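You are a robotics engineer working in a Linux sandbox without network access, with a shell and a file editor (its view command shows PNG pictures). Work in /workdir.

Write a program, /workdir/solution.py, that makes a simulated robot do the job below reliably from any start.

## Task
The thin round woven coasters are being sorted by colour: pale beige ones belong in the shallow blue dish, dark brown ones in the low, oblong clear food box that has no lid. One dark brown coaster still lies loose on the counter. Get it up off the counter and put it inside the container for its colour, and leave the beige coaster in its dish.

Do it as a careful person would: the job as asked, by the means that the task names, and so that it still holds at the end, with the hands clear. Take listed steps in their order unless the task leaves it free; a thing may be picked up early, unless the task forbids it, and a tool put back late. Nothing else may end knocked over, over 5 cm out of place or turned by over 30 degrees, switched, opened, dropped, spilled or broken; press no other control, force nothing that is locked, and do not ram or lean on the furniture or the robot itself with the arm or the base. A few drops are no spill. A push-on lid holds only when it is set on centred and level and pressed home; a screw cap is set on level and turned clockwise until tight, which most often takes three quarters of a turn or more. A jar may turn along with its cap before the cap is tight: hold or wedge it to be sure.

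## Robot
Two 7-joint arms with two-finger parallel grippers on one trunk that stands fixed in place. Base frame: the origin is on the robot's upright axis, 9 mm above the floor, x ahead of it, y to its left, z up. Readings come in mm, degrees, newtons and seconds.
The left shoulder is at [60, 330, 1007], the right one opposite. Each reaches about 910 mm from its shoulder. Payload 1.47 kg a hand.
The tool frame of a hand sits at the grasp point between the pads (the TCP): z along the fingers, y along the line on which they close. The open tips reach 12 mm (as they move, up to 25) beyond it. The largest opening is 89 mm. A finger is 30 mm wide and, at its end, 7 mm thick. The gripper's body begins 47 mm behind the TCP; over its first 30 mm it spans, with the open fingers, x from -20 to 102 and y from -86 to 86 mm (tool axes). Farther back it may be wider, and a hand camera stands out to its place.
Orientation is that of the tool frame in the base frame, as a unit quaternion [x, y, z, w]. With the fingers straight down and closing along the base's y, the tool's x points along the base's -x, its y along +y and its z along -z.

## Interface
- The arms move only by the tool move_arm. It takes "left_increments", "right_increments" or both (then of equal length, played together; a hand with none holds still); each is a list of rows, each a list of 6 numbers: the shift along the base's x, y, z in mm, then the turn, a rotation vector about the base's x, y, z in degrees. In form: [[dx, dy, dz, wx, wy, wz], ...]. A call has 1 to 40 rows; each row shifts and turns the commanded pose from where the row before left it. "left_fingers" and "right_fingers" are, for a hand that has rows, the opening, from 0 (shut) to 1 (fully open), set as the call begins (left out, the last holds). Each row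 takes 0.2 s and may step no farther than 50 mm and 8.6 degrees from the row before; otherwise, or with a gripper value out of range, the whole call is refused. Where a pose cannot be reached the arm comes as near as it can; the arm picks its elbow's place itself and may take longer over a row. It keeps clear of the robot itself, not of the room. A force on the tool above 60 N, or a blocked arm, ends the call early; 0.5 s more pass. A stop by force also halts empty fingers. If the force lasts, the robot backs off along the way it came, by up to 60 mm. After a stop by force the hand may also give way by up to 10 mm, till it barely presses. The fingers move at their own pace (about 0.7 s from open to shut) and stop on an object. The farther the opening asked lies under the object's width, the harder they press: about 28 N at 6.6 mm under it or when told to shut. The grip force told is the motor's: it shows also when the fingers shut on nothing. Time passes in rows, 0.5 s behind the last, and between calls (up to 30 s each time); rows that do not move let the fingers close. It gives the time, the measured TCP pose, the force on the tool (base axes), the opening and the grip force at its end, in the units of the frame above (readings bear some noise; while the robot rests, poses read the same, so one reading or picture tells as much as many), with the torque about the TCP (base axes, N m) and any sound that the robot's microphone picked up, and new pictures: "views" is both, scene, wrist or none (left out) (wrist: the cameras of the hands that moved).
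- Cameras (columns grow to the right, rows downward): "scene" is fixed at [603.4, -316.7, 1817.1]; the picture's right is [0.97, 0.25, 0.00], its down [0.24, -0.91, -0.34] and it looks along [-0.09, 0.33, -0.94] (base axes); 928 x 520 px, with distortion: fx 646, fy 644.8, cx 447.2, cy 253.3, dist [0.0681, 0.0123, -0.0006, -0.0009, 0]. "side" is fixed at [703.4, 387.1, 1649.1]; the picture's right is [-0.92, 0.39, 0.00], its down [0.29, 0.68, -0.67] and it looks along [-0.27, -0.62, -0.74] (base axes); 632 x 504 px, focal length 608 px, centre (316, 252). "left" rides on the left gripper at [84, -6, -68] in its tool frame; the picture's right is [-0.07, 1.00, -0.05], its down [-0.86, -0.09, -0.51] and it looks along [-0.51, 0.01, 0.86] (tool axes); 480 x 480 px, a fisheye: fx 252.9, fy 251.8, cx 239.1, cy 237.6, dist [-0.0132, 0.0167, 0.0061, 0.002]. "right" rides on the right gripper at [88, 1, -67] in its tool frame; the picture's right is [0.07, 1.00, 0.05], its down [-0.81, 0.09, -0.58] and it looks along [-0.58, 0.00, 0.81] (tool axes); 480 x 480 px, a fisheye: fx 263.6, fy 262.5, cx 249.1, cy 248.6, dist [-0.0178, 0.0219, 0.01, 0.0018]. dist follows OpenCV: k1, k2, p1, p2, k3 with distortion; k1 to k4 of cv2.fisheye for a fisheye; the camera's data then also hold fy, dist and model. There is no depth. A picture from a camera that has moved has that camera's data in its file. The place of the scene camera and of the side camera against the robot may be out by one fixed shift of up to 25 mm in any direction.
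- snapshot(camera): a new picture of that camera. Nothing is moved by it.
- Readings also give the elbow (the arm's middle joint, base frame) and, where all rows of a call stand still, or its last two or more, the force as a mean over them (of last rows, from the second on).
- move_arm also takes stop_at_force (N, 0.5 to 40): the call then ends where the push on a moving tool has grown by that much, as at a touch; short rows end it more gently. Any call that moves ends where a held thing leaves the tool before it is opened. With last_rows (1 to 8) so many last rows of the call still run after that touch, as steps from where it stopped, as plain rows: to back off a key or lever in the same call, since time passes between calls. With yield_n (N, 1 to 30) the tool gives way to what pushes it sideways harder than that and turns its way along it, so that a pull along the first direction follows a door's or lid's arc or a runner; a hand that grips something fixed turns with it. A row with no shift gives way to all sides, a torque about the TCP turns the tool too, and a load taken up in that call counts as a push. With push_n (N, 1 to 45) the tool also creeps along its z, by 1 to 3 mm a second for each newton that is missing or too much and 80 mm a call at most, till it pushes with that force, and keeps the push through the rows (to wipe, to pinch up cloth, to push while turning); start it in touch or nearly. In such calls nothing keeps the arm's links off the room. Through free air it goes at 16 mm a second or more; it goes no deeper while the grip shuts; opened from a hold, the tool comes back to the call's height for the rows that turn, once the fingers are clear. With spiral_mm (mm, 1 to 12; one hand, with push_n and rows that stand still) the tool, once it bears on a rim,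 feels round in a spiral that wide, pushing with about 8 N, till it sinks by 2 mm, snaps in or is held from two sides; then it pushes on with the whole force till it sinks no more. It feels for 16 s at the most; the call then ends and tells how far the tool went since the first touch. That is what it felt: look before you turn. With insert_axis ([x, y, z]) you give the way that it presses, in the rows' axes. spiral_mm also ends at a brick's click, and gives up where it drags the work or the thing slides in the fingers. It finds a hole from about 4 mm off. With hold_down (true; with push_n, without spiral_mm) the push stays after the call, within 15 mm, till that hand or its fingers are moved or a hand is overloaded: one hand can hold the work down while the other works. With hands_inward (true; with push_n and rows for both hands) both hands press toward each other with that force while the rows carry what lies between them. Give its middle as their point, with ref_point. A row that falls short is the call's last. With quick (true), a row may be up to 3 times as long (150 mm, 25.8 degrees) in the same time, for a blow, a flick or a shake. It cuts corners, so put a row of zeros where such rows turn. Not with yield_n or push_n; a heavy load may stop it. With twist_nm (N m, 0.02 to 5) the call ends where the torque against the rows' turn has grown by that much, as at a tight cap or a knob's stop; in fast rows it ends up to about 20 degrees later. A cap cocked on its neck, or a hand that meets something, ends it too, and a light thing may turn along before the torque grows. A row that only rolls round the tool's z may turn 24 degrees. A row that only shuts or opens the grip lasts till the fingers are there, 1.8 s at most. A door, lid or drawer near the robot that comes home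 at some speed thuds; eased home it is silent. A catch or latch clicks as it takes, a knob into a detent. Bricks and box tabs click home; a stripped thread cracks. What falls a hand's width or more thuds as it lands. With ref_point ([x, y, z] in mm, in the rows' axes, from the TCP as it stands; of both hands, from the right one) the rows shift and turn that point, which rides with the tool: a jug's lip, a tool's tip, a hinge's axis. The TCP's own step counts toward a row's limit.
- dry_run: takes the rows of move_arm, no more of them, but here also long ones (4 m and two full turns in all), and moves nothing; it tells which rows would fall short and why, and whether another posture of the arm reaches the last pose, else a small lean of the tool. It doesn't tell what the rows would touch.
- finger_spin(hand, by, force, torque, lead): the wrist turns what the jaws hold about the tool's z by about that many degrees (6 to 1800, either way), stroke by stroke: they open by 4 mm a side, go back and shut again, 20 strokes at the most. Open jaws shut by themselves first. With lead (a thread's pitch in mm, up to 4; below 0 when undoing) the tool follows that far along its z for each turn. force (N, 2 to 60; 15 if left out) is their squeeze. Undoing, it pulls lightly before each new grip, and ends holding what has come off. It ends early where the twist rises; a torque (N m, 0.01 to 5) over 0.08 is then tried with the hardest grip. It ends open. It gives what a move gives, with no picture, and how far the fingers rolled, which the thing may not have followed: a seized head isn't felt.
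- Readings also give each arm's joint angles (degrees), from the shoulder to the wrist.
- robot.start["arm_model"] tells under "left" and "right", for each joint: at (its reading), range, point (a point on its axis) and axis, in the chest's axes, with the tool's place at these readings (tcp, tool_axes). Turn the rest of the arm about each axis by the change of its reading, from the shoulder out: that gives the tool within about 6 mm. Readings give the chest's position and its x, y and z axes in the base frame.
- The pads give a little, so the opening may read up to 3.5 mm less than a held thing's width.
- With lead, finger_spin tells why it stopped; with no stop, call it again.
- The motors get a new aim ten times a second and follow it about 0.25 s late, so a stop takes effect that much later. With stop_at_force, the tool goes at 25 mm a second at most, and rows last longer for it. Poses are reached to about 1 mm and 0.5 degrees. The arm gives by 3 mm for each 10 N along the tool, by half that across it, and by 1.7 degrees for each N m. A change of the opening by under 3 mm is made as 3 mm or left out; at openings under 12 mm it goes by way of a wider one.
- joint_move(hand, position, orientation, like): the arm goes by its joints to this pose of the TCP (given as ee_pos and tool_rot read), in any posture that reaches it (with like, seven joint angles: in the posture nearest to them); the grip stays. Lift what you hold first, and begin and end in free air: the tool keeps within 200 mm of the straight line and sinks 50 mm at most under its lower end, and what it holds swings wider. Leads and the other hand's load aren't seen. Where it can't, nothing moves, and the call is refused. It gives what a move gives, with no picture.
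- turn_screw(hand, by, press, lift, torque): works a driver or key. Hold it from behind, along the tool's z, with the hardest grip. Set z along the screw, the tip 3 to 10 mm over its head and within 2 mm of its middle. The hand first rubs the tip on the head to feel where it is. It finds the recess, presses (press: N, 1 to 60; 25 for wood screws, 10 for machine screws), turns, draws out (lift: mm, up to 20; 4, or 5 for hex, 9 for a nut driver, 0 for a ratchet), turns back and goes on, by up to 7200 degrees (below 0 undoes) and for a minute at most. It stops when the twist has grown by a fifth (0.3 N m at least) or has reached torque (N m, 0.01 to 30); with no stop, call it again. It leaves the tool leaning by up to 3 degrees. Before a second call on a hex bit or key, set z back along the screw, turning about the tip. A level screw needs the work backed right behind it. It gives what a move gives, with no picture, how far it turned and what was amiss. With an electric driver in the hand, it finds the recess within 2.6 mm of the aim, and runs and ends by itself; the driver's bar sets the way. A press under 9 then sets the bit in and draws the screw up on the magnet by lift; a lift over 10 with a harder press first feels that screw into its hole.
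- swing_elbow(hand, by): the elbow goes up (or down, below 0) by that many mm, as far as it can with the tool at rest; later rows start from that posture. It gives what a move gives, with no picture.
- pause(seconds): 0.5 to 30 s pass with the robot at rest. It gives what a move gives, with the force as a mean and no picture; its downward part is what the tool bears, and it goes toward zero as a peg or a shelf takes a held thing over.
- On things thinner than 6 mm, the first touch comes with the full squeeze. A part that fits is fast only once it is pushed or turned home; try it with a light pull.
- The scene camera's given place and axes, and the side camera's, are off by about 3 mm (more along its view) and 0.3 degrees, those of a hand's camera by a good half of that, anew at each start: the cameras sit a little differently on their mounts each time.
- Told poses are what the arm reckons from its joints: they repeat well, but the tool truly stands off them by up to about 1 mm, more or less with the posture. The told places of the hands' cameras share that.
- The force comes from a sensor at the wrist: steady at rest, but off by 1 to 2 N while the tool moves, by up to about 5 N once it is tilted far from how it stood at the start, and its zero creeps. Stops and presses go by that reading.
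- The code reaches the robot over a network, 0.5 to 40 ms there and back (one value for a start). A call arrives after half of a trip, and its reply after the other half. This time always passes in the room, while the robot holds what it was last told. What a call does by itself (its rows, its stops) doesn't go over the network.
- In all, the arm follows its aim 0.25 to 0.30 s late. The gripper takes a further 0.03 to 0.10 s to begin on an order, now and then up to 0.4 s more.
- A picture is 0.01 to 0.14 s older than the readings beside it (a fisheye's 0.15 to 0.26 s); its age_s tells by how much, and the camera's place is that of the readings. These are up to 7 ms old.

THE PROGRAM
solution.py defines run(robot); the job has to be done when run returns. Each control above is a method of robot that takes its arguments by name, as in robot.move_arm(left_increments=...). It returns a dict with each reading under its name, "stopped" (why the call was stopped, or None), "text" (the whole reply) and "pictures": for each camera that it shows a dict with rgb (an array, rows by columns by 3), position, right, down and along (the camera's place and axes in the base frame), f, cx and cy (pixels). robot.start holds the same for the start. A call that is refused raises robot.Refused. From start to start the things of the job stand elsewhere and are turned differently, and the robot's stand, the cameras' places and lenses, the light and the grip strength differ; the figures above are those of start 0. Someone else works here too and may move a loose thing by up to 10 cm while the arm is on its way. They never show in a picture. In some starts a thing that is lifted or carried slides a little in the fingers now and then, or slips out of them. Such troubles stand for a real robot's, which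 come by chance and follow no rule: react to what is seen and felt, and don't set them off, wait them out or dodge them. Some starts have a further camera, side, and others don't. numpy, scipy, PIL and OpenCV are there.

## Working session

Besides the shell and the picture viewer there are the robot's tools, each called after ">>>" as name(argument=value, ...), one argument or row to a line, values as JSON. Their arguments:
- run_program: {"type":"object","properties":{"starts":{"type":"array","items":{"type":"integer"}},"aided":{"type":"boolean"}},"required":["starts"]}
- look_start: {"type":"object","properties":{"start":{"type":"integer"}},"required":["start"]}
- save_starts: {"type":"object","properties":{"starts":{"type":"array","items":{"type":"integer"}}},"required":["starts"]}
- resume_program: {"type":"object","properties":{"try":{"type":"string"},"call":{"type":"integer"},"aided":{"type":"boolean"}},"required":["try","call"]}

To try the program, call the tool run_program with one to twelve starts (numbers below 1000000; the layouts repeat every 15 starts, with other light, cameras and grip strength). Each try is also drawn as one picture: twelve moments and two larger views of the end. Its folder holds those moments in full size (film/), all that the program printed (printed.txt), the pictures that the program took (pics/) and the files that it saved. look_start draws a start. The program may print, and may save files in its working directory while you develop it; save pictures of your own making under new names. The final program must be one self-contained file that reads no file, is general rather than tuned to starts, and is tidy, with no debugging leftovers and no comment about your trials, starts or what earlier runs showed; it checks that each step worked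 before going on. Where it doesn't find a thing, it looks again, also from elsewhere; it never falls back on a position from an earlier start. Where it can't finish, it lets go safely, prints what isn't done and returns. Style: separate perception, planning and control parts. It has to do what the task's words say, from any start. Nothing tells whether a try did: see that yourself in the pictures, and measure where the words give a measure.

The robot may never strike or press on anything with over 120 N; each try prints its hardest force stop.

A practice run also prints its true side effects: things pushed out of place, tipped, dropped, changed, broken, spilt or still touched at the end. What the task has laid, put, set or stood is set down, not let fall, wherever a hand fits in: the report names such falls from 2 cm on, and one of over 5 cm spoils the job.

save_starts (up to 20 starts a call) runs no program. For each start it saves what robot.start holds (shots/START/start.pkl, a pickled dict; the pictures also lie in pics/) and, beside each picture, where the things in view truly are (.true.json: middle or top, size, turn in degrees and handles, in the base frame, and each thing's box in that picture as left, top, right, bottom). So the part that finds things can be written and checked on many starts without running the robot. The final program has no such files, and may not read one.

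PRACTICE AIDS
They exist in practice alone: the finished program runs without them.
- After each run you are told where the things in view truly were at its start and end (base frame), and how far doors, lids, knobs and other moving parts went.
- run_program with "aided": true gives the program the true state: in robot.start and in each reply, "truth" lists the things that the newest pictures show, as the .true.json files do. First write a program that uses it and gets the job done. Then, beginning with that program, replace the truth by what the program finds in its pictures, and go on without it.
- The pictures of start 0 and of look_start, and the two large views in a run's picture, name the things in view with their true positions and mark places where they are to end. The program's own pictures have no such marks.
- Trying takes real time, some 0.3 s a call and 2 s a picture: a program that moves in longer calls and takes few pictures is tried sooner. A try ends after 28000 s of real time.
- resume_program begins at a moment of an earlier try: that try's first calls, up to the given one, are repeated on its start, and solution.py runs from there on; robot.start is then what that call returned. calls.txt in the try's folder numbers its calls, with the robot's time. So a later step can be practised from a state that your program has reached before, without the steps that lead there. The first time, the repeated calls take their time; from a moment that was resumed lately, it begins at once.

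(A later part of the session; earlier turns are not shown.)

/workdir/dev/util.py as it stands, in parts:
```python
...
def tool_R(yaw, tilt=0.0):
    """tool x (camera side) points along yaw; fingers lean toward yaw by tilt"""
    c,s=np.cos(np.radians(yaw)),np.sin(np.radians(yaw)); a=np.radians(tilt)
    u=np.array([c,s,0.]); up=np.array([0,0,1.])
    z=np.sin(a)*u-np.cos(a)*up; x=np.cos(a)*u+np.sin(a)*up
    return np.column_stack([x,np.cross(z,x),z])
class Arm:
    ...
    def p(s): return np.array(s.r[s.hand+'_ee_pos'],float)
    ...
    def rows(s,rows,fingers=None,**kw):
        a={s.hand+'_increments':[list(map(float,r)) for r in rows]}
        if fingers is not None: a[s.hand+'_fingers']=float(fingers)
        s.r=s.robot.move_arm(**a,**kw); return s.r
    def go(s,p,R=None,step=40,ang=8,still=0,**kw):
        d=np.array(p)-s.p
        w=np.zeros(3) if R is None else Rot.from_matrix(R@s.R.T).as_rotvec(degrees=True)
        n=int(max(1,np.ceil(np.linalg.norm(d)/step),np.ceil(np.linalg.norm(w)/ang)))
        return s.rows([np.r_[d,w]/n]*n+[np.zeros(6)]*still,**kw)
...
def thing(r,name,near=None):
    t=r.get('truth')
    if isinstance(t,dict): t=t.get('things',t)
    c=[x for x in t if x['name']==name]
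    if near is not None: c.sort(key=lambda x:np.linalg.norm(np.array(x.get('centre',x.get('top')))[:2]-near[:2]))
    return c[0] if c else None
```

View /workdir/dev/v.png

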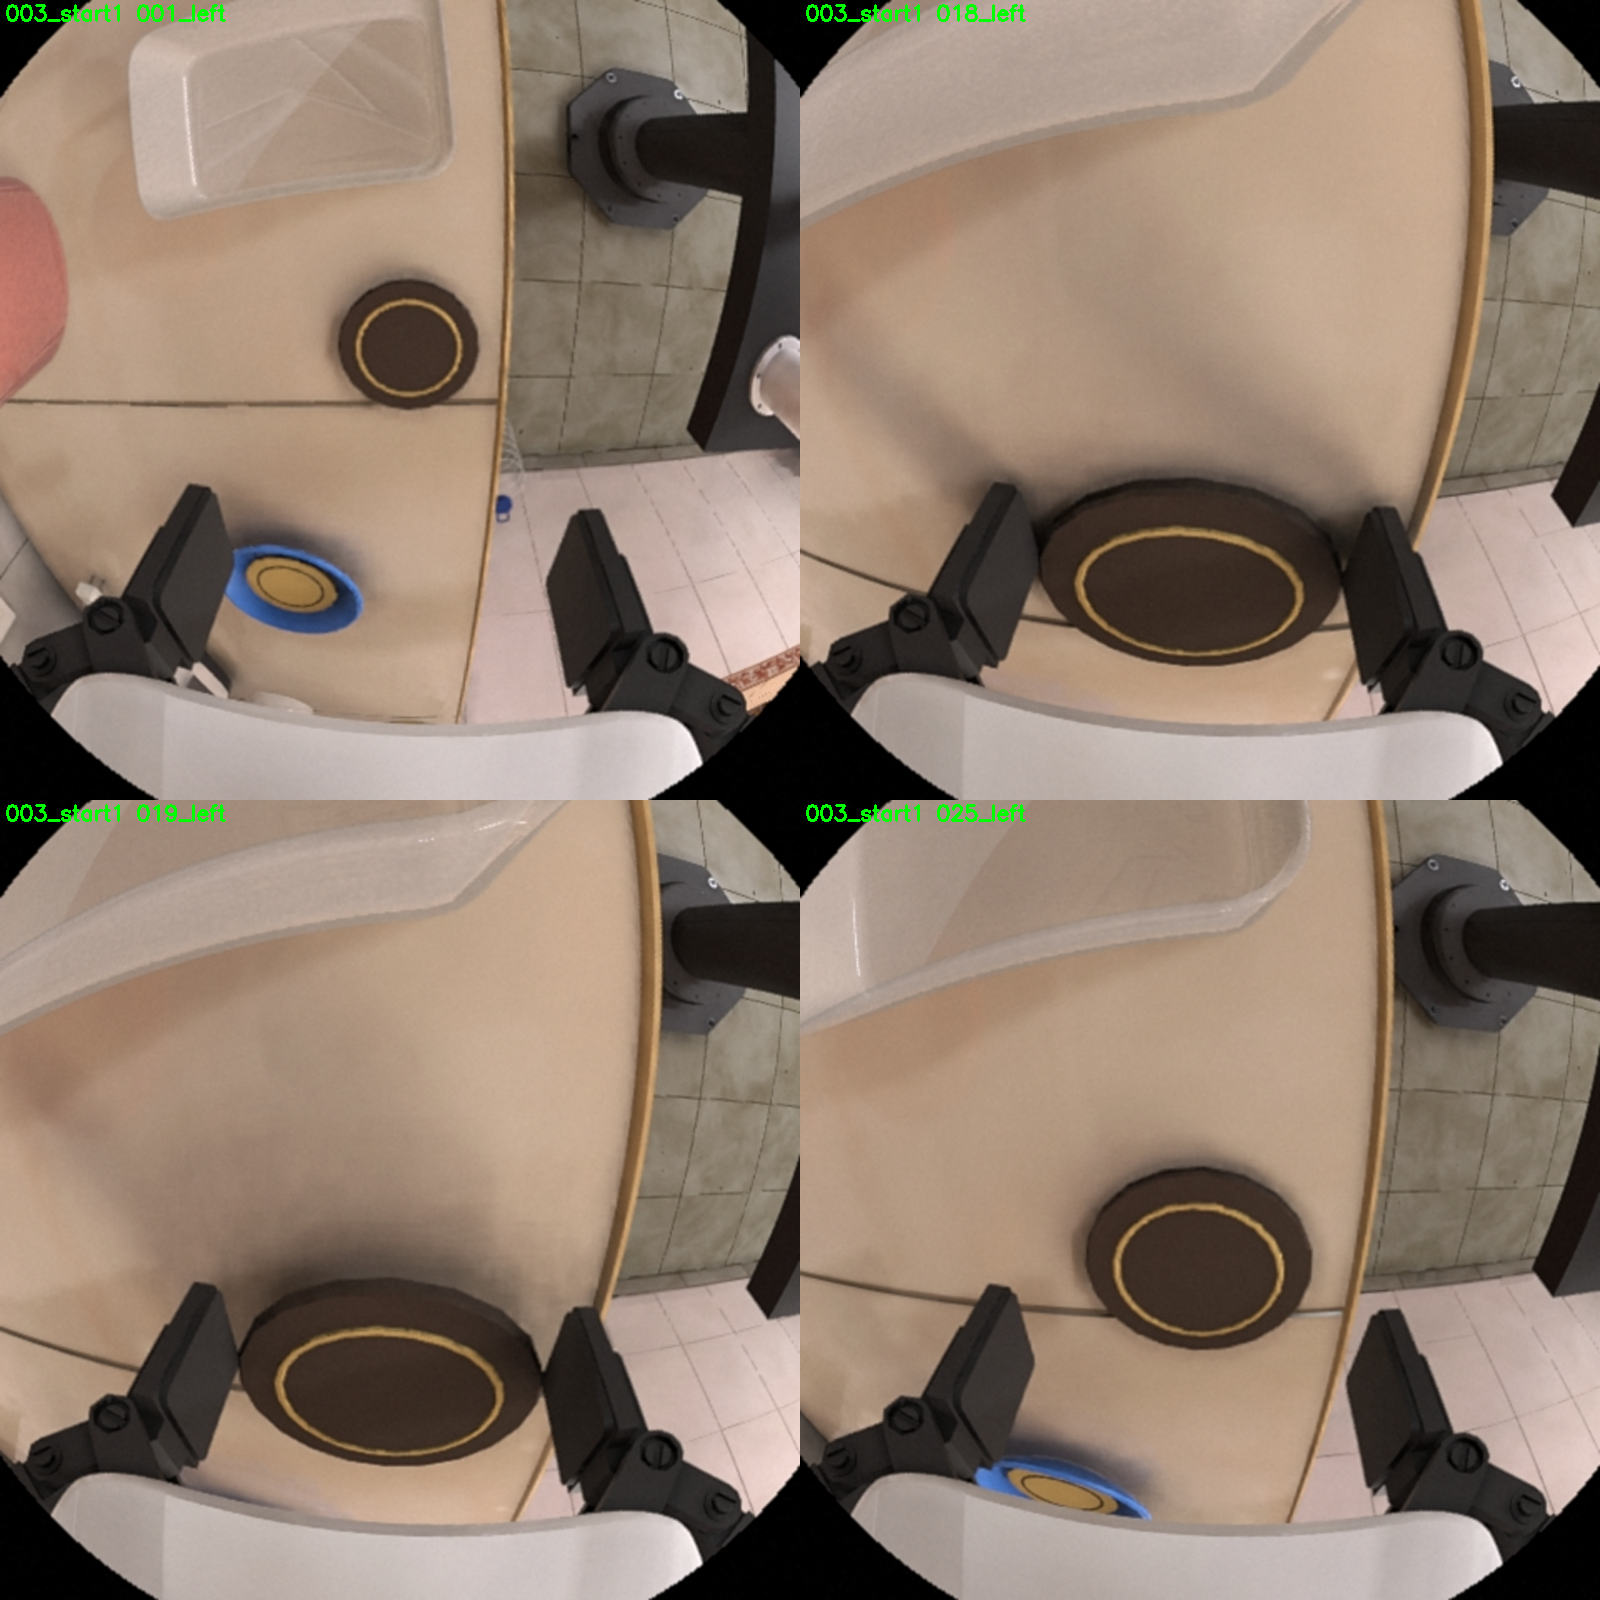

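```bash
cd /workdir; cat dev/util.py > solution.py; cat >> solution.py <<'E'
def run(robot):
    A=Arm(robot,'left')
    c=thing(robot.start,'woven coaster'); C=np.array(c['centre']); z0=c['foot_top_z'][0]
    yaw=180
    R=tool_R(yaw); u=R[:,0]
    A.go(C+[0,0,150]+27*u,R,views='wrist')
    c=thing(A.r,'woven coaster',C); C=np.array(c['centre'])
    P=C+(15+15)*u; P[2]=z0+12+10
    A.go(P,R,still=1)
    A.go(P-[0,0,20],R,step=2,stop_at_force=3); zt=A.p[2]; print('touch',zt-z0)
    A.rows([[0,0,1.5,0,0,0],[0]*6])
    for back in [0,1,2,3,4,5,6]:
        A.rows([np.r_[-2*u,0,0,0]]*(5 if back==0 else 3)+[[0]*6])
        if back: A.rows([np.r_[back*u,0,0,0],[0]*6])
        A.rows([[0]*6]*3,fingers=0.9); w=A.w; g=A.r['left_finger_force']; F=A.F
        A.rows([[0,0,5,0,0,0]]*2+[[0]*6]*8,views='wrist')
        c=thing(A.r,'woven coaster',C)
        print('back',back,'w',w,g,F,'->',A.w,A.r['left_finger_force'],'off',np.round(A.R.T@(np.array(c['centre'])-A.p),1),c['tilt'],c['yaw'],c['centre'][2]-z0-3)
        if A.r['left_finger_force']<10: break
        A.rows([[0,0,-5,0,0,0]]*2+[[0]*6])
        A.rows([[0]*6]*2,fingers=1)
    A.rows([[0,0,30,0,0,0]]*3,fingers=1)
E
```

```text
(no output)
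```

>>> run_program(
  starts=[1,2,4,8,12,14,17,19],
  aided=true,
)

```text
start 1: the program ran to its end; ended at 13 s after 8 calls; force stops 0; side effects: none; picture: runs/004_start1/film.png
truly, at the start (base frame, mm): woven coaster middle [600.0, 250.0, 932.0], turned 128.0 degrees; foodbox top [668.0, 96.0, 933.0], turned -173.0 degrees; food box middle [668.0, 96.0, 961.0], turned -173.0 degrees
truly, at the end (base frame, mm): woven coaster middle [675.0, 279.0, 932.0], turned 128.0 degrees; foodbox top [668.0, 96.0, 933.0], turned -173.0 degrees; food box middle [668.0, 96.0, 961.0], turned -173.0 degrees; woven coaster middle [699.0, 495.0, 942.0], turned -85.0 degrees; shallow dish middle [699.0, 495.0, 944.0], turned -85.0 degrees; tall plastic tub middle [955.0, 195.0, 1065.0], turned -102.0 degrees; tall tub lid middle [955.0, 195.0, 1205.0], turned -102.0 degrees
touch 12.700000000000045
back 0 w 80.0 0.8 [ 0.7 -0.7  3. ] -> 80.0 0.1 off [-94.1  29.4  21.4] 0 128.0 0.0

start 2: the program ran to its end; ended at 13 s after 8 calls; force stops 0; side effects: none; picture: runs/004_start2/film.png
truly, at the start (base frame, mm): woven coaster middle [682.0, 147.0, 928.0], turned 30.0 degrees; foodbox top [762.0, -87.0, 929.0], turned -116.0 degrees
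truly, at the end (base frame, mm): woven coaster middle [661.0, 231.0, 928.0], turned 26.0 degrees; foodbox top [762.0, -87.0, 929.0], turned -116.0 degrees; food box middle [762.0, -87.0, 957.0], turned -116.0 degrees; woven coaster middle [765.0, 415.0, 938.0], turned -91.0 degrees; shallow dish middle [765.0, 415.0, 940.0], turned -91.0 degrees; tall plastic tub middle [996.0, 92.0, 1061.0], turned -129.0 degrees; tall tub lid middle [996.0, 92.0, 1201.0], turned -129.0 degrees
touch 19.100000000000023
back 0 w 80.4 1.7 [-0.1  1.4  2.8] -> 80.0 0.1 off [-0.3 83.7 27. ] 0 26.0 0.0

start 4: the program ran to its end; ended at 64 s after 46 calls; force stops 0; side effects: none; picture: runs/004_start4/film.png
truly, at the start (base frame, mm): woven coaster middle [680.0, 101.0, 932.0], turned 69.0 degrees; foodbox top [750.0, -74.0, 933.0], turned -37.0 degrees
truly, at the end (base frame, mm): woven coaster middle [700.0, 101.0, 932.0], turned 67.0 degrees; foodbox top [750.0, -74.0, 933.0], turned -37.0 degrees; food box middle [750.0, -74.0, 961.0], turned -37.0 degrees; woven coaster middle [744.0, 366.0, 942.0], turned -89.0 degrees; shallow dish middle [744.0, 366.0, 944.0], turned -89.0 degrees; tall plastic tub middle [977.0, 97.0, 1065.0], turned -80.0 degrees; tall tub lid middle [977.0, 97.0, 1205.0], turned -80.0 degrees; colander middle [821.0, 75.0, 615.0], turned -89.0 degrees
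touch 12.200000000000045
back 0 w 88.4 27.8 [0.4 0.2 0.1] -> 88.4 28.1 off [-19.7   0.9  10.5] 0 69.0 10.0
back 1 w 88.4 27.6 [0.2 0.4 0.1] -> 88.4 27.4 off [-18.8   0.3  11.6] 0 69.0 9.0
back 2 w 88.0 26.3 [0.4 0.1 0.3] -> 88.0 26.1 off [-20.2   1.   11.5] 0 68.0 9.0
back 3 w 87.6 27.4 [ 0.5  0.  -0.1] -> 87.6 27.4 off [-20.8   0.3  10.8] 0 68.0 10.0
back 4 w 86.7 27.8 [0.1 0.7 0. ] -> 86.7 28.0 off [-22.9   0.4  11.6] 0 67.0 9.0
back 5 w 87.1 27.0 [ 0.1 -0.1  0. ] -> 87.1 27.4 off [-22.6   0.2  10.7] 0 67.0 10.0
back 6 w 86.1 21.5 [-0.1  0.   0.9] -> 86.1 21.8 off [-25.3   0.1  11.2] 0 67.0 9.0

start 8: the program ran to its end; ended at 64 s after 44 calls; force stops 0; side effects: none; picture: runs/004_start8/film.png
truly, at the start (base frame, mm): woven coaster middle [642.0, 152.0, 919.0], turned -29.0 degrees; foodbox top [693.0, -129.0, 920.0], turned -59.0 degrees; clothes brush middle [370.0, 962.0, 981.0], turned -14.0 degrees; food box middle [693.0, -129.0, 948.0], turned -59.0 degrees
truly, at the end (base frame, mm): woven coaster middle [660.0, 151.0, 919.0], turned -24.0 degrees; foodbox top [693.0, -129.0, 920.0], turned -59.0 degrees; food box middle [693.0, -129.0, 948.0], turned -59.0 degrees; woven coaster middle [776.0, 407.0, 929.0], turned -95.0 degrees; shallow dish middle [776.0, 407.0, 931.0], turned -95.0 degrees; tall plastic tub middle [970.0, 12.0, 1052.0], turned -50.0 degrees; tall tub lid middle [970.0, 12.0, 1192.0], turned -50.0 degrees
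touch 12.200000000000045
back 0 w 88.0 26.8 [0.  0.2 0.4] -> 86.5 22.6 off [-22.9   0.2  12. ] 0 -25.0 9.0
back 1 w 88.5 25.7 [-0.1  0.6  2.9] -> 88.5 25.7 off [-19.2   0.4  11.8] 0 -24.0 9.0
back 2 w 88.0 25.2 [0.1 0.2 0.4] -> 88.0 25.9 off [-19.4   0.2  11.4] 0 -25.0 9.0
back 3 w 88.0 26.7 [0.2 0.5 0.3] -> 88.0 26.6 off [-20.3   0.1  11.8] 0 -25.0 9.0
back 4 w 87.2 21.5 [0.2 0.  0.4] -> 87.2 21.3 off [-21.2   0.5  11. ] 0 -24.0 10.0
back 5 w 87.2 20.8 [0.1 0.1 2.3] -> 87.2 20.9 off [-22.8   0.2  11.7] 0 -24.0 9.0
back 6 w 86.5 21.4 [0.2 0.1 0.3] -> 77.5 0.1 off [-23.6  -0.3  20.8] 0 -24.0 0.0

start 12: the program ran to its end; ended at 13 s after 8 calls; force stops 0; side effects: none; picture: runs/004_start12/film.png
truly, at the start (base frame, mm): woven coaster middle [625.0, 212.0, 932.0], turned -180.0 degrees; foodbox top [624.0, -13.0, 933.0], turned -150.0 degrees; food box middle [624.0, -13.0, 961.0], turned -150.0 degrees
truly, at the end (base frame, mm): woven coaster middle [652.0, 257.0, 932.0], turned -178.0 degrees; foodbox top [624.0, -13.0, 933.0], turned -150.0 degrees; food box middle [624.0, -13.0, 961.0], turned -150.0 degrees; woven coaster middle [776.0, 410.0, 942.0], turned -84.0 degrees; shallow dish middle [776.0, 410.0, 943.0], turned -84.0 degrees; tall plastic tub middle [939.0, 171.0, 1065.0], turned -59.0 degrees; tall tub lid middle [939.0, 171.0, 1205.0], turned -59.0 degrees
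touch 17.5
back 0 w 80.4 1.6 [-1.3  0.3  3.6] -> 79.9 0.0 off [-47.3  44.7  25.9] 0 -178.0 0.0

start 14: the program ran to its end; ended at 69 s after 46 calls; force stops 0; side effects: none; picture: runs/004_start14/film.png
truly, at the start (base frame, mm): woven coaster middle [641.0, 94.0, 931.0], turned 95.0 degrees; foodbox top [729.0, -178.0, 932.0], turned 30.0 degrees
truly, at the end (base frame, mm): woven coaster middle [659.0, 94.0, 931.0], turned 95.0 degrees; foodbox top [729.0, -178.0, 932.0], turned 30.0 degrees; woven coaster middle [834.0, 271.0, 942.0], turned -97.0 degrees; shallow dish middle [834.0, 271.0, 943.0], turned -97.0 degrees; food box middle [729.0, -178.0, 961.0], turned 30.0 degrees; tall plastic tub middle [1038.0, -7.0, 1065.0], turned -150.0 degrees
touch 12.899999999999977
back 0 w 88.4 20.6 [ 0.  -0.2  1. ] -> 88.4 20.5 off [-19.5  -0.5  11.6] 0 94.0 10.0
back 1 w 88.4 21.5 [0.  0.4 1.2] -> 88.4 21.0 off [-18.7   0.1  12. ] 0 94.0 9.0
back 2 w 88.0 16.9 [ 0.  -0.1  0.1] -> 88.0 16.9 off [-19.5   0.3  10.8] 0 94.0 10.0
back 3 w 88.8 24.7 [ 0.4 -0.4  1.3] -> 88.8 24.8 off [-18.2  -0.7  11.6] 0 94.0 10.0
back 4 w 88.8 24.7 [0.4 0.  1.1] -> 88.8 24.3 off [-17.5   0.1  11.6] 0 95.0 10.0
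back 5 w 88.8 24.3 [ 0.3 -0.3  0.7] -> 88.8 24.2 off [-17.9  -0.4  11.2] 0 95.0 10.0
back 6 w 86.8 16.5 [ 0.1 -0.2  0.2] -> 86.8 16.2 off [-22.6  -0.   10.8] 0 95.0 10.0

start 17: the program ran to its end; ended at 68 s after 46 calls; force stops 0; side effects: none; picture: runs/004_start17/film.png
truly, at the start (base frame, mm): woven coaster middle [682.0, 147.0, 928.0], turned 30.0 degrees; foodbox top [762.0, -87.0, 929.0], turned -116.0 degrees
truly, at the end (base frame, mm): woven coaster middle [686.0, 147.0, 928.0], turned 34.0 degrees; foodbox top [762.0, -87.0, 929.0], turned -116.0 degrees; food box middle [762.0, -87.0, 957.0], turned -116.0 degrees; woven coaster middle [765.0, 415.0, 938.0], turned -91.0 degrees; shallow dish middle [765.0, 415.0, 940.0], turned -91.0 degrees; tall plastic tub middle [996.0, 92.0, 1061.0], turned -129.0 degrees; tall tub lid middle [996.0, 92.0, 1201.0], turned -129.0 degrees; colander middle [829.0, 81.0, 611.0], turned -91.0 degrees
touch 11.299999999999955
back 0 w 88.3 26.8 [-0.1  0.3  0.7] -> 88.3 26.7 off [-19.8  -0.7  10.7] 0 30.0 9.0
back 1 w 88.8 27.3 [-0.1  0.4  2.4] -> 88.8 27.1 off [-15.9   0.3  10.6] 0 31.0 9.0
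back 2 w 88.3 26.6 [0.2 0.1 0.5] -> 88.3 26.9 off [-13.    0.3  10.7] 0 32.0 9.0
back 3 w 88.3 27.2 [0.  0.3 0.5] -> 88.3 27.1 off [-9.9  0.   9.6] 0 33.0 10.0
back 4 w 88.3 26.5 [-0.2  0.4  0.7] -> 88.3 26.6 off [-9.   0.2 10.8] 0 34.0 9.0
back 5 w 88.0 27.1 [0.3 0.4 0.5] -> 88.0 26.6 off [-7.9  0.  10.3] 0 34.0 9.0
back 6 w 88.0 26.1 [0.3 0.2 0.9] -> 88.0 26.3 off [-7.7  0.2  9.6] 0 34.0 10.0

start 19: the program ran to its end; ended at 16 s after 8 calls; force stops 0; side effects: none; picture: runs/004_start19/film.png
truly, at the start (base frame, mm): woven coaster middle [680.0, 101.0, 932.0], turned 69.0 degrees; foodbox top [750.0, -74.0, 933.0], turned -37.0 degrees
truly, at the end (base frame, mm): woven coaster middle [777.0, 112.0, 932.0], turned 72.0 degrees; foodbox top [750.0, -74.0, 933.0], turned -37.0 degrees; food box middle [750.0, -74.0, 961.0], turned -37.0 degrees; woven coaster middle [744.0, 366.0, 942.0], turned -89.0 degrees; shallow dish middle [744.0, 366.0, 944.0], turned -89.0 degrees; tall plastic tub middle [977.0, 97.0, 1065.0], turned -80.0 degrees; tall tub lid middle [977.0, 97.0, 1205.0], turned -80.0 degrees
touch 12.200000000000045
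back 0 w 80.2 0.9 [0.  0.7 2.6] -> 79.9 0.0 off [-116.9   10.8   20.6] 0 72.0 0.0
```

```bash
cd /workdir; cat > dev/cam.py <<'E'
import json,cv2,numpy as np
def load(path):
    d=json.load(open(path[:-4]+'.json')); d['rgb']=cv2.imread(path)[...,::-1].copy(); return d
class Cam:
    def __init__(s,p):
        s.rgb=p['rgb']; s.o=np.array(p['position'],float)
        M=np.array([p['right'],p['down'],p['along']],float); U,_,V=np.linalg.svd(M); s.R=U@V
        s.f=np.array([p['f'],p.get('fy',p['f'])]); s.c=np.array([p['cx'],p['cy']])
        s.fish=p.get('model')=='fisheye'; s.k=np.array(p.get('dist',[0]*5),float)
    def proj(s,P):
        q=(np.asarray(P,float)-s.o)@s.R.T
        if s.fish:
            r=np.hypot(q[...,0],q[...,1])+1e-9; t=np.arctan2(r,q[...,2]); t2=t*t; k=s.k
            d=t*(1+t2*(k[0]+t2*(k[1]+t2*(k[2]+t2*k[3]))))
            return q[...,:2]*(d/r)[...,None]*s.f+s.c
        z=np.maximum(q[...,2],1e-3); x=q[...,0]/z; y=q[...,1]/z; r2=x*x+y*y; k1,k2,p1,p2,k3=s.k
        g=1+r2*(k1+r2*(k2+r2*k3))
        return np.stack([x*g+2*p1*x*y+p2*(r2+2*x*x),y*g+p1*(r2+2*y*y)+2*p2*x*y],-1)*s.f+s.c
    def samp(s,P,img=None):
        uv=s.proj(P).astype(np.float32)
        return cv2.remap(s.rgb if img is None else img,uv[...,0],uv[...,1],cv2.INTER_CUBIC)
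    def top(s,c,z,half,res):
        a=np.arange(-half,half,res); X,Y=np.meshgrid(c[0]+a,c[1]-a)
        return s.samp(np.stack([X,Y,np.full_like(X,z)],-1))
E
cat > dev/t1.py <<'E'
import sys; sys.path.insert(0,'dev')
from cam import *
c=Cam(load('runs/003_start1/pics/025_left.png'))
im=c.top([602,265],935,60,0.15)
c2=Cam(load('runs/003_start1/pics/019_left.png'))
im2=c2.top([602,265],950,60,0.15)
cv2.imwrite('dev/v.png',(255*(np.hstack([im,im2])[...,::-1]/255.)**0.6).astype(np.uint8))
from scipy.optimize import least_squares
th=np.radians(np.arange(0,360,1.)); rr=np.arange(38,52,0.1)
for rad,mode in((None,'edge'),):
    C=np.array([602,265.])
    for it in range(2):
        P=np.stack([C[0]+np.outer(np.cos(th),rr),C[1]+np.outer(np.sin(th),rr),np.full((360,len(rr)),935.)],-1)
        g=c.samp(P,c.rgb.astype(np.float32).mean(-1)); d=np.gradient(cv2.GaussianBlur(g,(0,0),2,sigmaY=0.5),axis=1)
        r=rr[d.argmax(1)]
        A=np.c_[np.ones(360),np.cos(th),np.sin(th)]; s=np.linalg.lstsq(A,r,rcond=None)[0]; C=C+s[1:]
    F=np.fft.rfft(r)/180; print(C,s[0]); 
    for k in np.argsort(-abs(F[3:]))[:6]+3: print(k,abs(F[k]),np.degrees(-np.angle(F[k]))/k)
E
python3 dev/t1.py
```

```text
[599.89069725 261.23361426] 44.17583333333342
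3 0.3553881949758093 30.063589160893244
20 0.31923743472324645 -1.1519953463273487
9 0.2468560653919257 -5.297154501578915
15 0.23545814199547185 10.637666086254274
12 0.2242596569278769 5.3802318547320445
6 0.21033204461219868 -24.42863325997638
```

View /workdir/dev/v.png

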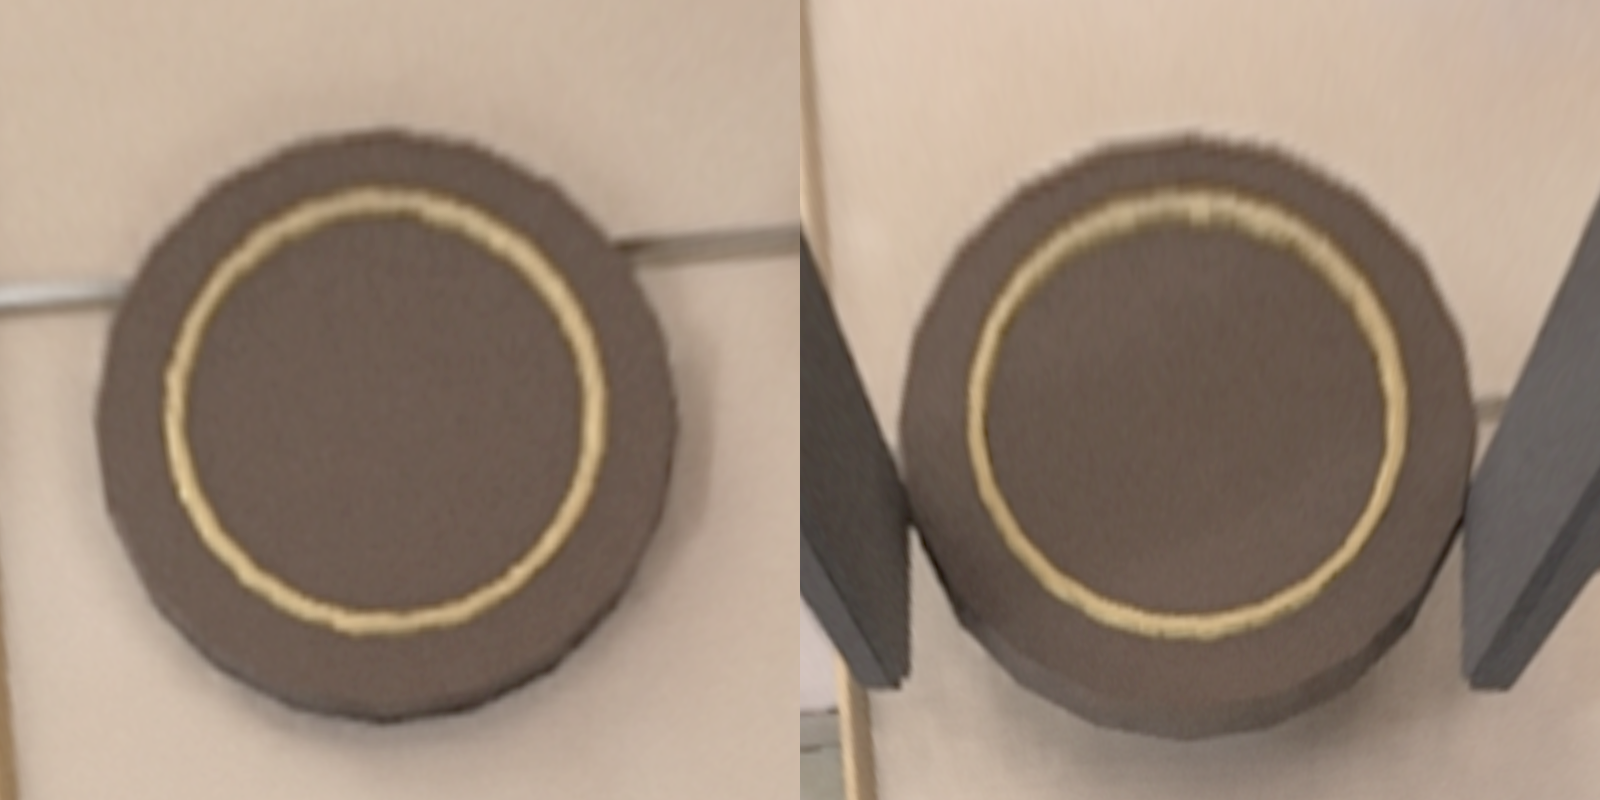

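```bash
cd /workdir; cat dev/util.py > solution.py; cat >> solution.py <<'E'
def run(robot):
    A=Arm(robot,'left')
    c=thing(robot.start,'woven coaster'); C=np.array(c['centre']); z0=c['foot_top_z'][0]
    R=tool_R(180); u=R[:,0]
    for attempt in range(3):
        for k in range(4):
            A.go(C+[0,0,110]+27*u,R,views='wrist',fingers=1)
            A.go(C+[0,0,70]+27*u,R,views='wrist',fingers=1)
            c=thing(A.r,'woven coaster',C); C2=np.array(c['centre']); d=np.linalg.norm(C2-C); C=C2
            if d<3: break
            print('moved',d,'t',A.r['time'])
        P=C+(15+15)*u; P[2]=z0+12+10
        A.go(P,R,still=1)
        A.go(P-[0,0,20],R,step=2,stop_at_force=3); zt=A.p[2]
        A.rows([[0,0,1.5,0,0,0],[0]*6])
        A.rows([np.r_[-2*u,0,0,0]]*7+[[0]*6])
        A.rows([[0]*6]*3,fingers=0.9,views='wrist')
        def rep(l):
            c=thing(A.r,'woven coaster',A.p)
            print(l,A.r['time'],'w',A.w,A.r['left_finger_force'],np.round(A.R.T@(np.array(c['centre'])-A.p),0).tolist(),c['tilt'],c['yaw'],(A.r['stopped'] or '')[:60], [l for l in A.r['text'].split('\n') if 'sound' in l])
            return A.r['left_finger_force']>8
        ok=rep('grip')
        for l,d in [('up',[0,0,20]),('up',[0,0,70]),('side',[0,-120,0]),('side',[0,120,0]),('wait',[0,0,0]),('down',[0,0,-88])]:
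            if not ok: break
            A.rows([np.r_[np.array(d)/6,0,0,0]]*6,views='wrist'); ok=rep(l)
        if ok: break
        C=np.array(thing(A.r,'woven coaster',A.p)['centre'])
        A.rows([[0,0,30,0,0,0]]*2,fingers=1)
        if C[2]>z0+4: return
    A.rows([[0]*6]*2,fingers=1)
    A.rows([[0,0,30,0,0,0]]*3,fingers=1)
E
cat > dev/pr.sh <<'E'
for d in $(ls -d runs/$1_* | sort -V); do echo "== $d"; cut -c1-${2:-170} $d/printed.txt; done
E
```

```text
(no output)
```

>>> run_program(
  starts=[8,1,2,32,33,34,35,38,42,44,47,49],
  aided=true,
)

```text
start 8: the program ran to its end; ended at 28 s after 15 calls; force stops 0; side effects: none; picture: runs/005_start8/film.png
truly, at the start (base frame, mm): woven coaster middle [642.0, 152.0, 919.0], turned -29.0 degrees; foodbox top [693.0, -129.0, 920.0], turned -59.0 degrees; clothes brush middle [370.0, 962.0, 981.0], turned -14.0 degrees; food box middle [693.0, -129.0, 948.0], turned -59.0 degrees
truly, at the end (base frame, mm): woven coaster middle [644.0, 189.0, 919.0], turned -30.0 degrees; foodbox top [693.0, -129.0, 920.0], turned -59.0 degrees; woven coaster middle [776.0, 407.0, 929.0], turned -95.0 degrees; shallow dish middle [776.0, 407.0, 931.0], turned -95.0 degrees; food box middle [693.0, -129.0, 948.0], turned -59.0 degrees; tall plastic tub middle [970.0, 12.0, 1052.0], turned -50.0 degrees; tall tub lid middle [970.0, 12.0, 1192.0], turned -50.0 degrees
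grip 13.9 w 88.8 26.6 [-18.0, 0.0, 11.0] 0 -28.0  []
up 15.6 w 88.8 27.0 [-18.0, 0.0, 11.0] 0 -28.0  []
up 17.4 w 88.8 26.2 [-18.0, 0.0, 11.0] 0 -28.0  []
side 19.7 w 88.8 26.4 [-18.0, 0.0, 11.0] 0 -28.0  []
side 22.2 w 88.8 27.1 [-18.0, 1.0, 11.0] 0 -28.0  []
wait 24.0 w 88.8 26.5 [-18.0, 1.0, 11.0] 0 -28.0  []
down 25.8 w 88.5 25.8 [-18.0, -0.0, 11.0] 0 -30.0  []

start 1: the program ran to its end; ended at 24 s after 15 calls; force stops 0; side effects: none; picture: runs/005_start1/film.png
truly, at the start (base frame, mm): woven coaster middle [600.0, 250.0, 932.0], turned 128.0 degrees; foodbox top [668.0, 96.0, 933.0], turned -173.0 degrees; food box middle [668.0, 96.0, 961.0], turned -173.0 degrees
truly, at the end (base frame, mm): woven coaster middle [600.0, 251.0, 932.0], turned 128.0 degrees; foodbox top [668.0, 96.0, 933.0], turned -173.0 degrees; food box middle [668.0, 96.0, 961.0], turned -173.0 degrees; woven coaster middle [699.0, 495.0, 942.0], turned -85.0 degrees; shallow dish middle [699.0, 495.0, 944.0], turned -85.0 degrees; tall plastic tub middle [955.0, 195.0, 1065.0], turned -102.0 degrees; tall tub lid middle [955.0, 195.0, 1205.0], turned -102.0 degrees
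grip 10.8 w 88.8 27.0 [-17.0, 1.0, 11.0] 0 128.0  []
up 12.5 w 88.8 27.3 [-17.0, 0.0, 11.0] 0 128.0  []
up 14.3 w 88.8 27.5 [-17.0, 0.0, 11.0] 0 128.0  []
side 16.2 w 88.8 27.2 [-17.0, -0.0, 12.0] 0 128.0  []
side 17.9 w 88.8 27.6 [-17.0, -0.0, 12.0] 0 128.0  []
wait 19.6 w 88.8 27.5 [-17.0, -0.0, 12.0] 0 128.0  []
down 21.4 w 88.8 27.6 [-17.0, 1.0, 11.0] 0 128.0  []

start 2: the program ran to its end; ended at 24 s after 15 calls; force stops 0; side effects: none; picture: runs/005_start2/film.png
truly, at the start (base frame, mm): woven coaster middle [682.0, 147.0, 928.0], turned 30.0 degrees; foodbox top [762.0, -87.0, 929.0], turned -116.0 degrees
truly, at the end (base frame, mm): woven coaster middle [682.0, 172.0, 928.0], turned 34.0 degrees; foodbox top [762.0, -87.0, 929.0], turned -116.0 degrees; woven coaster middle [765.0, 415.0, 938.0], turned -91.0 degrees; shallow dish middle [765.0, 415.0, 940.0], turned -91.0 degrees; food box middle [762.0, -87.0, 957.0], turned -116.0 degrees; tall plastic tub middle [996.0, 92.0, 1061.0], turned -129.0 degrees; tall tub lid middle [996.0, 92.0, 1201.0], turned -129.0 degrees
grip 12.0 w 88.7 24.8 [-16.0, -0.0, 12.0] 0 29.0  []
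up 13.7 w 88.7 24.2 [-16.0, -0.0, 12.0] 0 29.0  []
up 15.4 w 88.7 24.0 [-17.0, -0.0, 12.0] 0 29.0  []
side 16.9 w 88.7 23.6 [-16.0, -0.0, 12.0] 0 29.0  []
side 18.7 w 88.7 24.5 [-17.0, -0.0, 12.0] 0 29.0  []
wait 20.4 w 88.7 24.9 [-17.0, -0.0, 12.0] 0 29.0  []
down 22.1 w 88.3 23.9 [-17.0, 0.0, 13.0] 0 34.0  []

start 32: the program ran to its end; ended at 25 s after 15 calls; force stops 0; side effects: none; picture: runs/005_start32/film.png
truly, at the start (base frame, mm): woven coaster middle [682.0, 147.0, 928.0], turned 30.0 degrees; foodbox top [762.0, -87.0, 929.0], turned -116.0 degrees
truly, at the end (base frame, mm): woven coaster middle [682.0, 172.0, 928.0], turned 31.0 degrees; foodbox top [762.0, -87.0, 929.0], turned -116.0 degrees; woven coaster middle [765.0, 415.0, 938.0], turned -91.0 degrees; shallow dish middle [765.0, 415.0, 940.0], turned -91.0 degrees; food box middle [762.0, -87.0, 957.0], turned -116.0 degrees; tall plastic tub middle [996.0, 92.0, 1061.0], turned -129.0 degrees; tall tub lid middle [996.0, 92.0, 1201.0], turned -129.0 degrees
grip 12.3 w 88.4 26.9 [-17.0, -0.0, 12.0] 0 31.0  []
up 14.1 w 88.4 26.5 [-16.0, -0.0, 12.0] 0 31.0  []
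up 15.8 w 88.4 26.6 [-17.0, 0.0, 12.0] 0 31.0  []
side 17.4 w 88.4 26.9 [-17.0, -0.0, 12.0] 0 31.0  []
side 19.1 w 88.4 26.5 [-17.0, -1.0, 12.0] 0 31.0  []
wait 20.9 w 88.4 26.8 [-16.0, 0.0, 12.0] 0 31.0  []
down 22.6 w 88.4 26.8 [-16.0, -0.0, 12.0] 0 31.0  []

start 33: the program ran to its end; ended at 25 s after 15 calls; force stops 0; side effects: none; picture: runs/005_start33/film.png
truly, at the start (base frame, mm): woven coaster middle [597.0, 258.0, 918.0], turned -171.0 degrees; foodbox top [648.0, -18.0, 919.0], turned -106.0 degrees; food box middle [648.0, -18.0, 947.0], turned -106.0 degrees; cooking oil bottle middle [606.0, 939.0, 1081.0], turned -66.0 degrees; clothes brush middle [187.0, 1019.0, 980.0], turned -7.0 degrees
truly, at the end (base frame, mm): woven coaster middle [598.0, 258.0, 918.0], turned -171.0 degrees; foodbox top [648.0, -18.0, 919.0], turned -106.0 degrees; woven coaster middle [627.0, 397.0, 928.0], turned -88.0 degrees; shallow dish middle [627.0, 397.0, 930.0], turned -88.0 degrees; food box middle [648.0, -18.0, 947.0], turned -106.0 degrees; tall plastic tub middle [924.0, 166.0, 1051.0], turned -130.0 degrees; tall tub lid middle [924.0, 166.0, 1191.0], turned -130.0 degrees
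grip 12.1 w 88.3 26.4 [-17.0, -0.0, 11.0] 0 -171.0  []
up 13.9 w 88.3 26.6 [-17.0, -0.0, 12.0] 0 -171.0  []
up 15.6 w 88.3 27.0 [-16.0, 1.0, 11.0] 0 -171.0  []
side 17.4 w 88.3 27.1 [-17.0, 0.0, 11.0] 0 -171.0  []
side 19.2 w 88.3 26.8 [-17.0, -0.0, 12.0] 0 -171.0  []
wait 20.9 w 88.3 26.1 [-17.0, 0.0, 12.0] 0 -171.0  []
down 22.7 w 88.3 26.7 [-17.0, 0.0, 11.0] 0 -171.0  []

start 34: the program ran to its end; ended at 28 s after 17 calls; force stops 0; side effects: none; picture: runs/005_start34/film.png
truly, at the start (base frame, mm): woven coaster middle [680.0, 101.0, 932.0], turned 69.0 degrees; foodbox top [750.0, -74.0, 933.0], turned -37.0 degrees; food box middle [750.0, -74.0, 961.0], turned -37.0 degrees
truly, at the end (base frame, mm): woven coaster middle [682.0, 170.0, 932.0], turned 66.0 degrees; foodbox top [750.0, -74.0, 933.0], turned -37.0 degrees; woven coaster middle [744.0, 366.0, 942.0], turned -89.0 degrees; shallow dish middle [744.0, 366.0, 944.0], turned -89.0 degrees; food box middle [750.0, -74.0, 961.0], turned -37.0 degrees; tall plastic tub middle [977.0, 97.0, 1065.0], turned -80.0 degrees; tall tub lid middle [977.0, 97.0, 1205.0], turned -80.0 degrees
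moved 68.0 t 5.3
grip 14.6 w 88.7 24.8 [-18.0, 0.0, 11.0] 0 66.0  []
up 16.3 w 88.7 25.1 [-17.0, 0.0, 11.0] 0 66.0  []
up 18.1 w 88.7 24.2 [-17.0, -0.0, 11.0] 0 66.0  []
side 20.3 w 88.7 24.9 [-17.0, 0.0, 11.0] 0 66.0  []
side 22.1 w 88.7 25.1 [-18.0, -0.0, 12.0] 0 66.0  []
wait 23.9 w 88.7 24.2 [-17.0, 0.0, 12.0] 0 66.0  []
down 25.6 w 88.7 24.4 [-17.0, -0.0, 11.0] 0 66.0  []

start 35: the program ran to its end; ended at 36 s after 23 calls; force stops 0; side effects: none; picture: runs/005_start35/film.png
truly, at the start (base frame, mm): woven coaster middle [607.0, 144.0, 925.0], turned -92.0 degrees; foodbox top [596.0, -119.0, 926.0], turned -4.0 degrees; food box middle [596.0, -119.0, 955.0], turned -4.0 degrees
truly, at the end (base frame, mm): woven coaster middle [662.0, 144.0, 925.0], turned -91.0 degrees; foodbox top [596.0, -119.0, 926.0], turned -4.0 degrees; woven coaster middle [708.0, 385.0, 936.0], turned -90.0 degrees; shallow dish middle [708.0, 385.0, 937.0], turned -90.0 degrees; food box middle [596.0, -119.0, 955.0], turned -4.0 degrees; tall plastic tub middle [937.0, 53.0, 1058.0], turned -100.0 degrees; tall tub lid middle [937.0, 53.0, 1198.0], turned -100.0 degrees
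grip 12.8 w 80.0 0.2 [-69.0, 1.0, 13.0] 0 -90.0  []
grip 23.3 w 88.8 24.6 [-17.0, 0.0, 11.0] 0 -91.0  []
up 25.1 w 88.8 24.2 [-17.0, 0.0, 11.0] 0 -91.0  []
up 26.8 w 88.8 24.1 [-17.0, 0.0, 11.0] 0 -91.0  []
side 28.6 w 88.8 25.2 [-18.0, -0.0, 11.0] 0 -91.0  []
side 30.4 w 88.8 24.3 [-17.0, 0.0, 11.0] 0 -91.0  []
wait 32.1 w 88.8 24.5 [-17.0, -0.0, 12.0] 0 -91.0  []
down 33.9 w 88.8 24.7 [-17.0, -0.0, 11.0] 0 -91.0  []

start 38: the program ran to its end; ended at 25 s after 15 calls; force stops 0; side effects: none; picture: runs/005_start38/film.png
truly, at the start (base frame, mm): woven coaster middle [642.0, 152.0, 919.0], turned -29.0 degrees; foodbox top [693.0, -129.0, 920.0], turned -59.0 degrees
truly, at the end (base frame, mm): woven coaster middle [644.0, 152.0, 919.0], turned -30.0 degrees; foodbox top [693.0, -129.0, 920.0], turned -59.0 degrees; food box middle [693.0, -129.0, 948.0], turned -59.0 degrees; woven coaster middle [776.0, 407.0, 929.0], turned -95.0 degrees; shallow dish middle [776.0, 407.0, 931.0], turned -95.0 degrees; tall plastic tub middle [970.0, 12.0, 1052.0], turned -50.0 degrees; tall tub lid middle [970.0, 12.0, 1192.0], turned -50.0 degrees
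grip 12.4 w 88.8 27.6 [-17.0, 1.0, 11.0] 0 -28.0  []
up 14.3 w 88.8 27.5 [-18.0, -0.0, 12.0] 0 -28.0  []
up 16.1 w 88.8 27.5 [-18.0, 0.0, 12.0] 0 -28.0  []
side 18.0 w 88.5 26.8 [-18.0, 1.0, 11.0] 0 -30.0  []
side 19.7 w 88.5 26.9 [-18.0, 1.0, 11.0] 0 -30.0  []
wait 21.5 w 88.5 27.3 [-18.0, -0.0, 11.0] 0 -30.0  []
down 23.2 w 88.5 27.1 [-18.0, 0.0, 12.0] 0 -30.0  []

start 42: the program ran to its end; ended at 25 s after 15 calls; force stops 0; side effects: none; picture: runs/005_start42/film.png
truly, at the start (base frame, mm): woven coaster middle [625.0, 212.0, 932.0], turned -180.0 degrees; foodbox top [624.0, -13.0, 933.0], turned -150.0 degrees; food box middle [624.0, -13.0, 961.0], turned -150.0 degrees
truly, at the end (base frame, mm): woven coaster middle [639.0, 212.0, 932.0], turned 180.0 degrees; foodbox top [624.0, -13.0, 933.0], turned -150.0 degrees; food box middle [624.0, -13.0, 961.0], turned -150.0 degrees; woven coaster middle [776.0, 410.0, 942.0], turned -84.0 degrees; shallow dish middle [776.0, 410.0, 943.0], turned -84.0 degrees; tall plastic tub middle [939.0, 171.0, 1065.0], turned -59.0 degrees
grip 11.1 w 88.8 24.8 [-17.0, -0.0, 11.0] 0 180.0  []
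up 12.9 w 88.8 24.6 [-17.0, 0.0, 12.0] 0 180.0  []
up 15.2 w 86.0 17.4 [-24.0, 1.0, 13.0] 1 -180.0  []
side 17.6 w 84.0 15.8 [-29.0, 0.0, 14.0] 2 180.0  []
side 19.3 w 84.0 17.2 [-29.0, -0.0, 14.0] 2 180.0  []
wait 21.1 w 84.0 16.7 [-30.0, 0.0, 13.0] 2 180.0  []
down 22.9 w 84.0 15.9 [-29.0, -0.0, 13.0] 0 180.0  []

start 44: the program ran to its end; ended at 42 s after 27 calls; force stops 0; side effects: none; picture: runs/005_start44/film.png
truly, at the start (base frame, mm): woven coaster middle [641.0, 94.0, 931.0], turned 95.0 degrees; foodbox top [729.0, -178.0, 932.0], turned 30.0 degrees; food box middle [729.0, -178.0, 961.0], turned 30.0 degrees
truly, at the end (base frame, mm): woven coaster middle [648.0, 108.0, 931.0], turned 90.0 degrees; foodbox top [729.0, -178.0, 932.0], turned 30.0 degrees; woven coaster middle [834.0, 271.0, 942.0], turned -97.0 degrees; shallow dish middle [834.0, 271.0, 943.0], turned -97.0 degrees; food box middle [729.0, -178.0, 961.0], turned 30.0 degrees; tall plastic tub middle [1038.0, -7.0, 1065.0], turned -150.0 degrees
grip 11.2 w 88.8 25.3 [-18.0, -1.0, 11.0] 0 94.0  []
up 13.0 w 88.8 24.8 [-18.0, -1.0, 11.0] 0 94.0  []
up 14.8 w 88.8 24.6 [-18.0, -1.0, 11.0] 0 94.0  []
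side 17.2 w 88.8 24.3 [-18.0, -1.0, 11.0] 0 94.0  []
side 18.9 w 79.9 0.1 [-22.0, -42.0, 101.0] 0 90.0 stopped in row 6 (left hand): the held thing left the tool;  []
grip 29.4 w 88.8 24.6 [-17.0, -1.0, 10.0] 0 90.0  []
up 31.2 w 88.8 24.9 [-18.0, -0.0, 11.0] 0 90.0  []
up 33.0 w 88.8 24.8 [-18.0, -0.0, 11.0] 0 90.0  []
side 34.6 w 88.8 23.8 [-18.0, -1.0, 10.0] 0 90.0  []
side 36.4 w 88.8 24.4 [-18.0, -0.0, 11.0] 0 90.0  []
wait 38.2 w 88.8 24.7 [-18.0, -1.0, 10.0] 0 90.0  []
down 40.0 w 88.8 23.8 [-17.0, 0.0, 11.0] 0 90.0  []

start 47: the program ran to its end; ended at 24 s after 15 calls; force stops 0; side effects: none; picture: runs/005_start47/film.png
truly, at the start (base frame, mm): woven coaster middle [682.0, 147.0, 928.0], turned 30.0 degrees; foodbox top [762.0, -87.0, 929.0], turned -116.0 degrees
truly, at the end (base frame, mm): woven coaster middle [681.0, 168.0, 928.0], turned 31.0 degrees; foodbox top [762.0, -87.0, 929.0], turned -116.0 degrees; woven coaster middle [765.0, 415.0, 938.0], turned -91.0 degrees; shallow dish middle [765.0, 415.0, 940.0], turned -91.0 degrees; food box middle [762.0, -87.0, 957.0], turned -116.0 degrees; tall plastic tub middle [996.0, 92.0, 1061.0], turned -129.0 degrees; tall tub lid middle [996.0, 92.0, 1201.0], turned -129.0 degrees
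grip 11.3 w 88.8 27.0 [-16.0, -0.0, 11.0] 0 30.0  []
up 13.1 w 88.8 27.5 [-16.0, -0.0, 11.0] 0 31.0  []
up 14.9 w 88.8 27.1 [-17.0, -0.0, 11.0] 0 31.0  []
side 16.7 w 88.8 27.1 [-16.0, -1.0, 11.0] 0 30.0  []
side 18.5 w 88.8 27.9 [-16.0, -0.0, 11.0] 0 30.0  []
wait 20.3 w 88.8 27.1 [-16.0, -1.0, 11.0] 0 30.0  []
down 22.1 w 88.8 27.2 [-17.0, -0.0, 11.0] 0 30.0  []

start 49: the program ran to its end; ended at 37 s after 23 calls; force stops 1, the hardest at 77 N; side effects: none; picture: runs/005_start49/film.png
truly, at the start (base frame, mm): woven coaster middle [680.0, 101.0, 932.0], turned 69.0 degrees; foodbox top [750.0, -74.0, 933.0], turned -37.0 degrees; food box middle [750.0, -74.0, 961.0], turned -37.0 degrees
truly, at the end (base frame, mm): woven coaster middle [766.0, 256.0, 932.0], turned 71.0 degrees; foodbox top [750.0, -74.0, 933.0], turned -37.0 degrees; woven coaster middle [746.0, 380.0, 942.0], turned -88.0 degrees; shallow dish middle [746.0, 380.0, 944.0], turned -88.0 degrees; tall plastic tub middle [977.0, 97.0, 1065.0], turned -80.0 degrees; food box middle [750.0, -74.0, 961.0], turned -37.0 degrees; tall tub lid middle [977.0, 97.0, 1205.0], turned -80.0 degrees; blender pulse button middle [915.0, 591.0, 1020.0], slid to -0.0 (shut 0.0, open 4.0); blender high button middle [914.0, 611.0, 1020.0], slid to -0.0 (shut 0.0, open 4.0); blender medium button middle [912.0, 631.0, 1020.0], slid to -0.0 (shut 0.0, open 4.0); blender low button middle [910.0, 651.0, 1020.0], slid to -0.0 (shut 0.0, open 4.0)
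truly, parts that move: blender pulse button slides from 0 (shut) to 4 (open) mm: -0 at the start, -0 to -0 on the way, -0 at the end; blender high button slides from 0 (shut) to 4 (open) mm: -0 at the start, -0 to -0 on the way, -0 at the end; blender medium button slides from 0 (shut) to 4 (open) mm: -0 at the start, -0 to -0 on the way, -0 at the end; blender low button slides from 0 (shut) to 4 (open) mm: -0 at the start, -0 to -0 on the way, -0 at the end
grip 12.8 w 80.1 1.0 [-102.0, 44.0, 12.0] 0 69.0  []
grip 24.4 w 82.1 16.8 [-33.0, 0.0, 12.0] 0 69.0  []
up 25.6 w 82.1 17.6 [-32.0, 0.0, 12.0] 0 69.0  []
up 26.3 w 82.1 16.9 [-33.0, 0.0, 12.0] 0 69.0  []
side 27.1 w 82.1 17.0 [-33.0, 0.0, 12.0] 0 69.0  []
side 29.1 w 82.1 17.3 [-33.0, -1.0, 13.0] 0 69.0  []
wait 30.8 w 82.1 17.2 [-33.0, -0.0, 12.0] 0 69.0  []
down 33.0 w 81.2 27.1 [-34.0, 0.0, 13.0] 1 71.0 stopped in row 6 (left hand): the force on the tool passed i []
```

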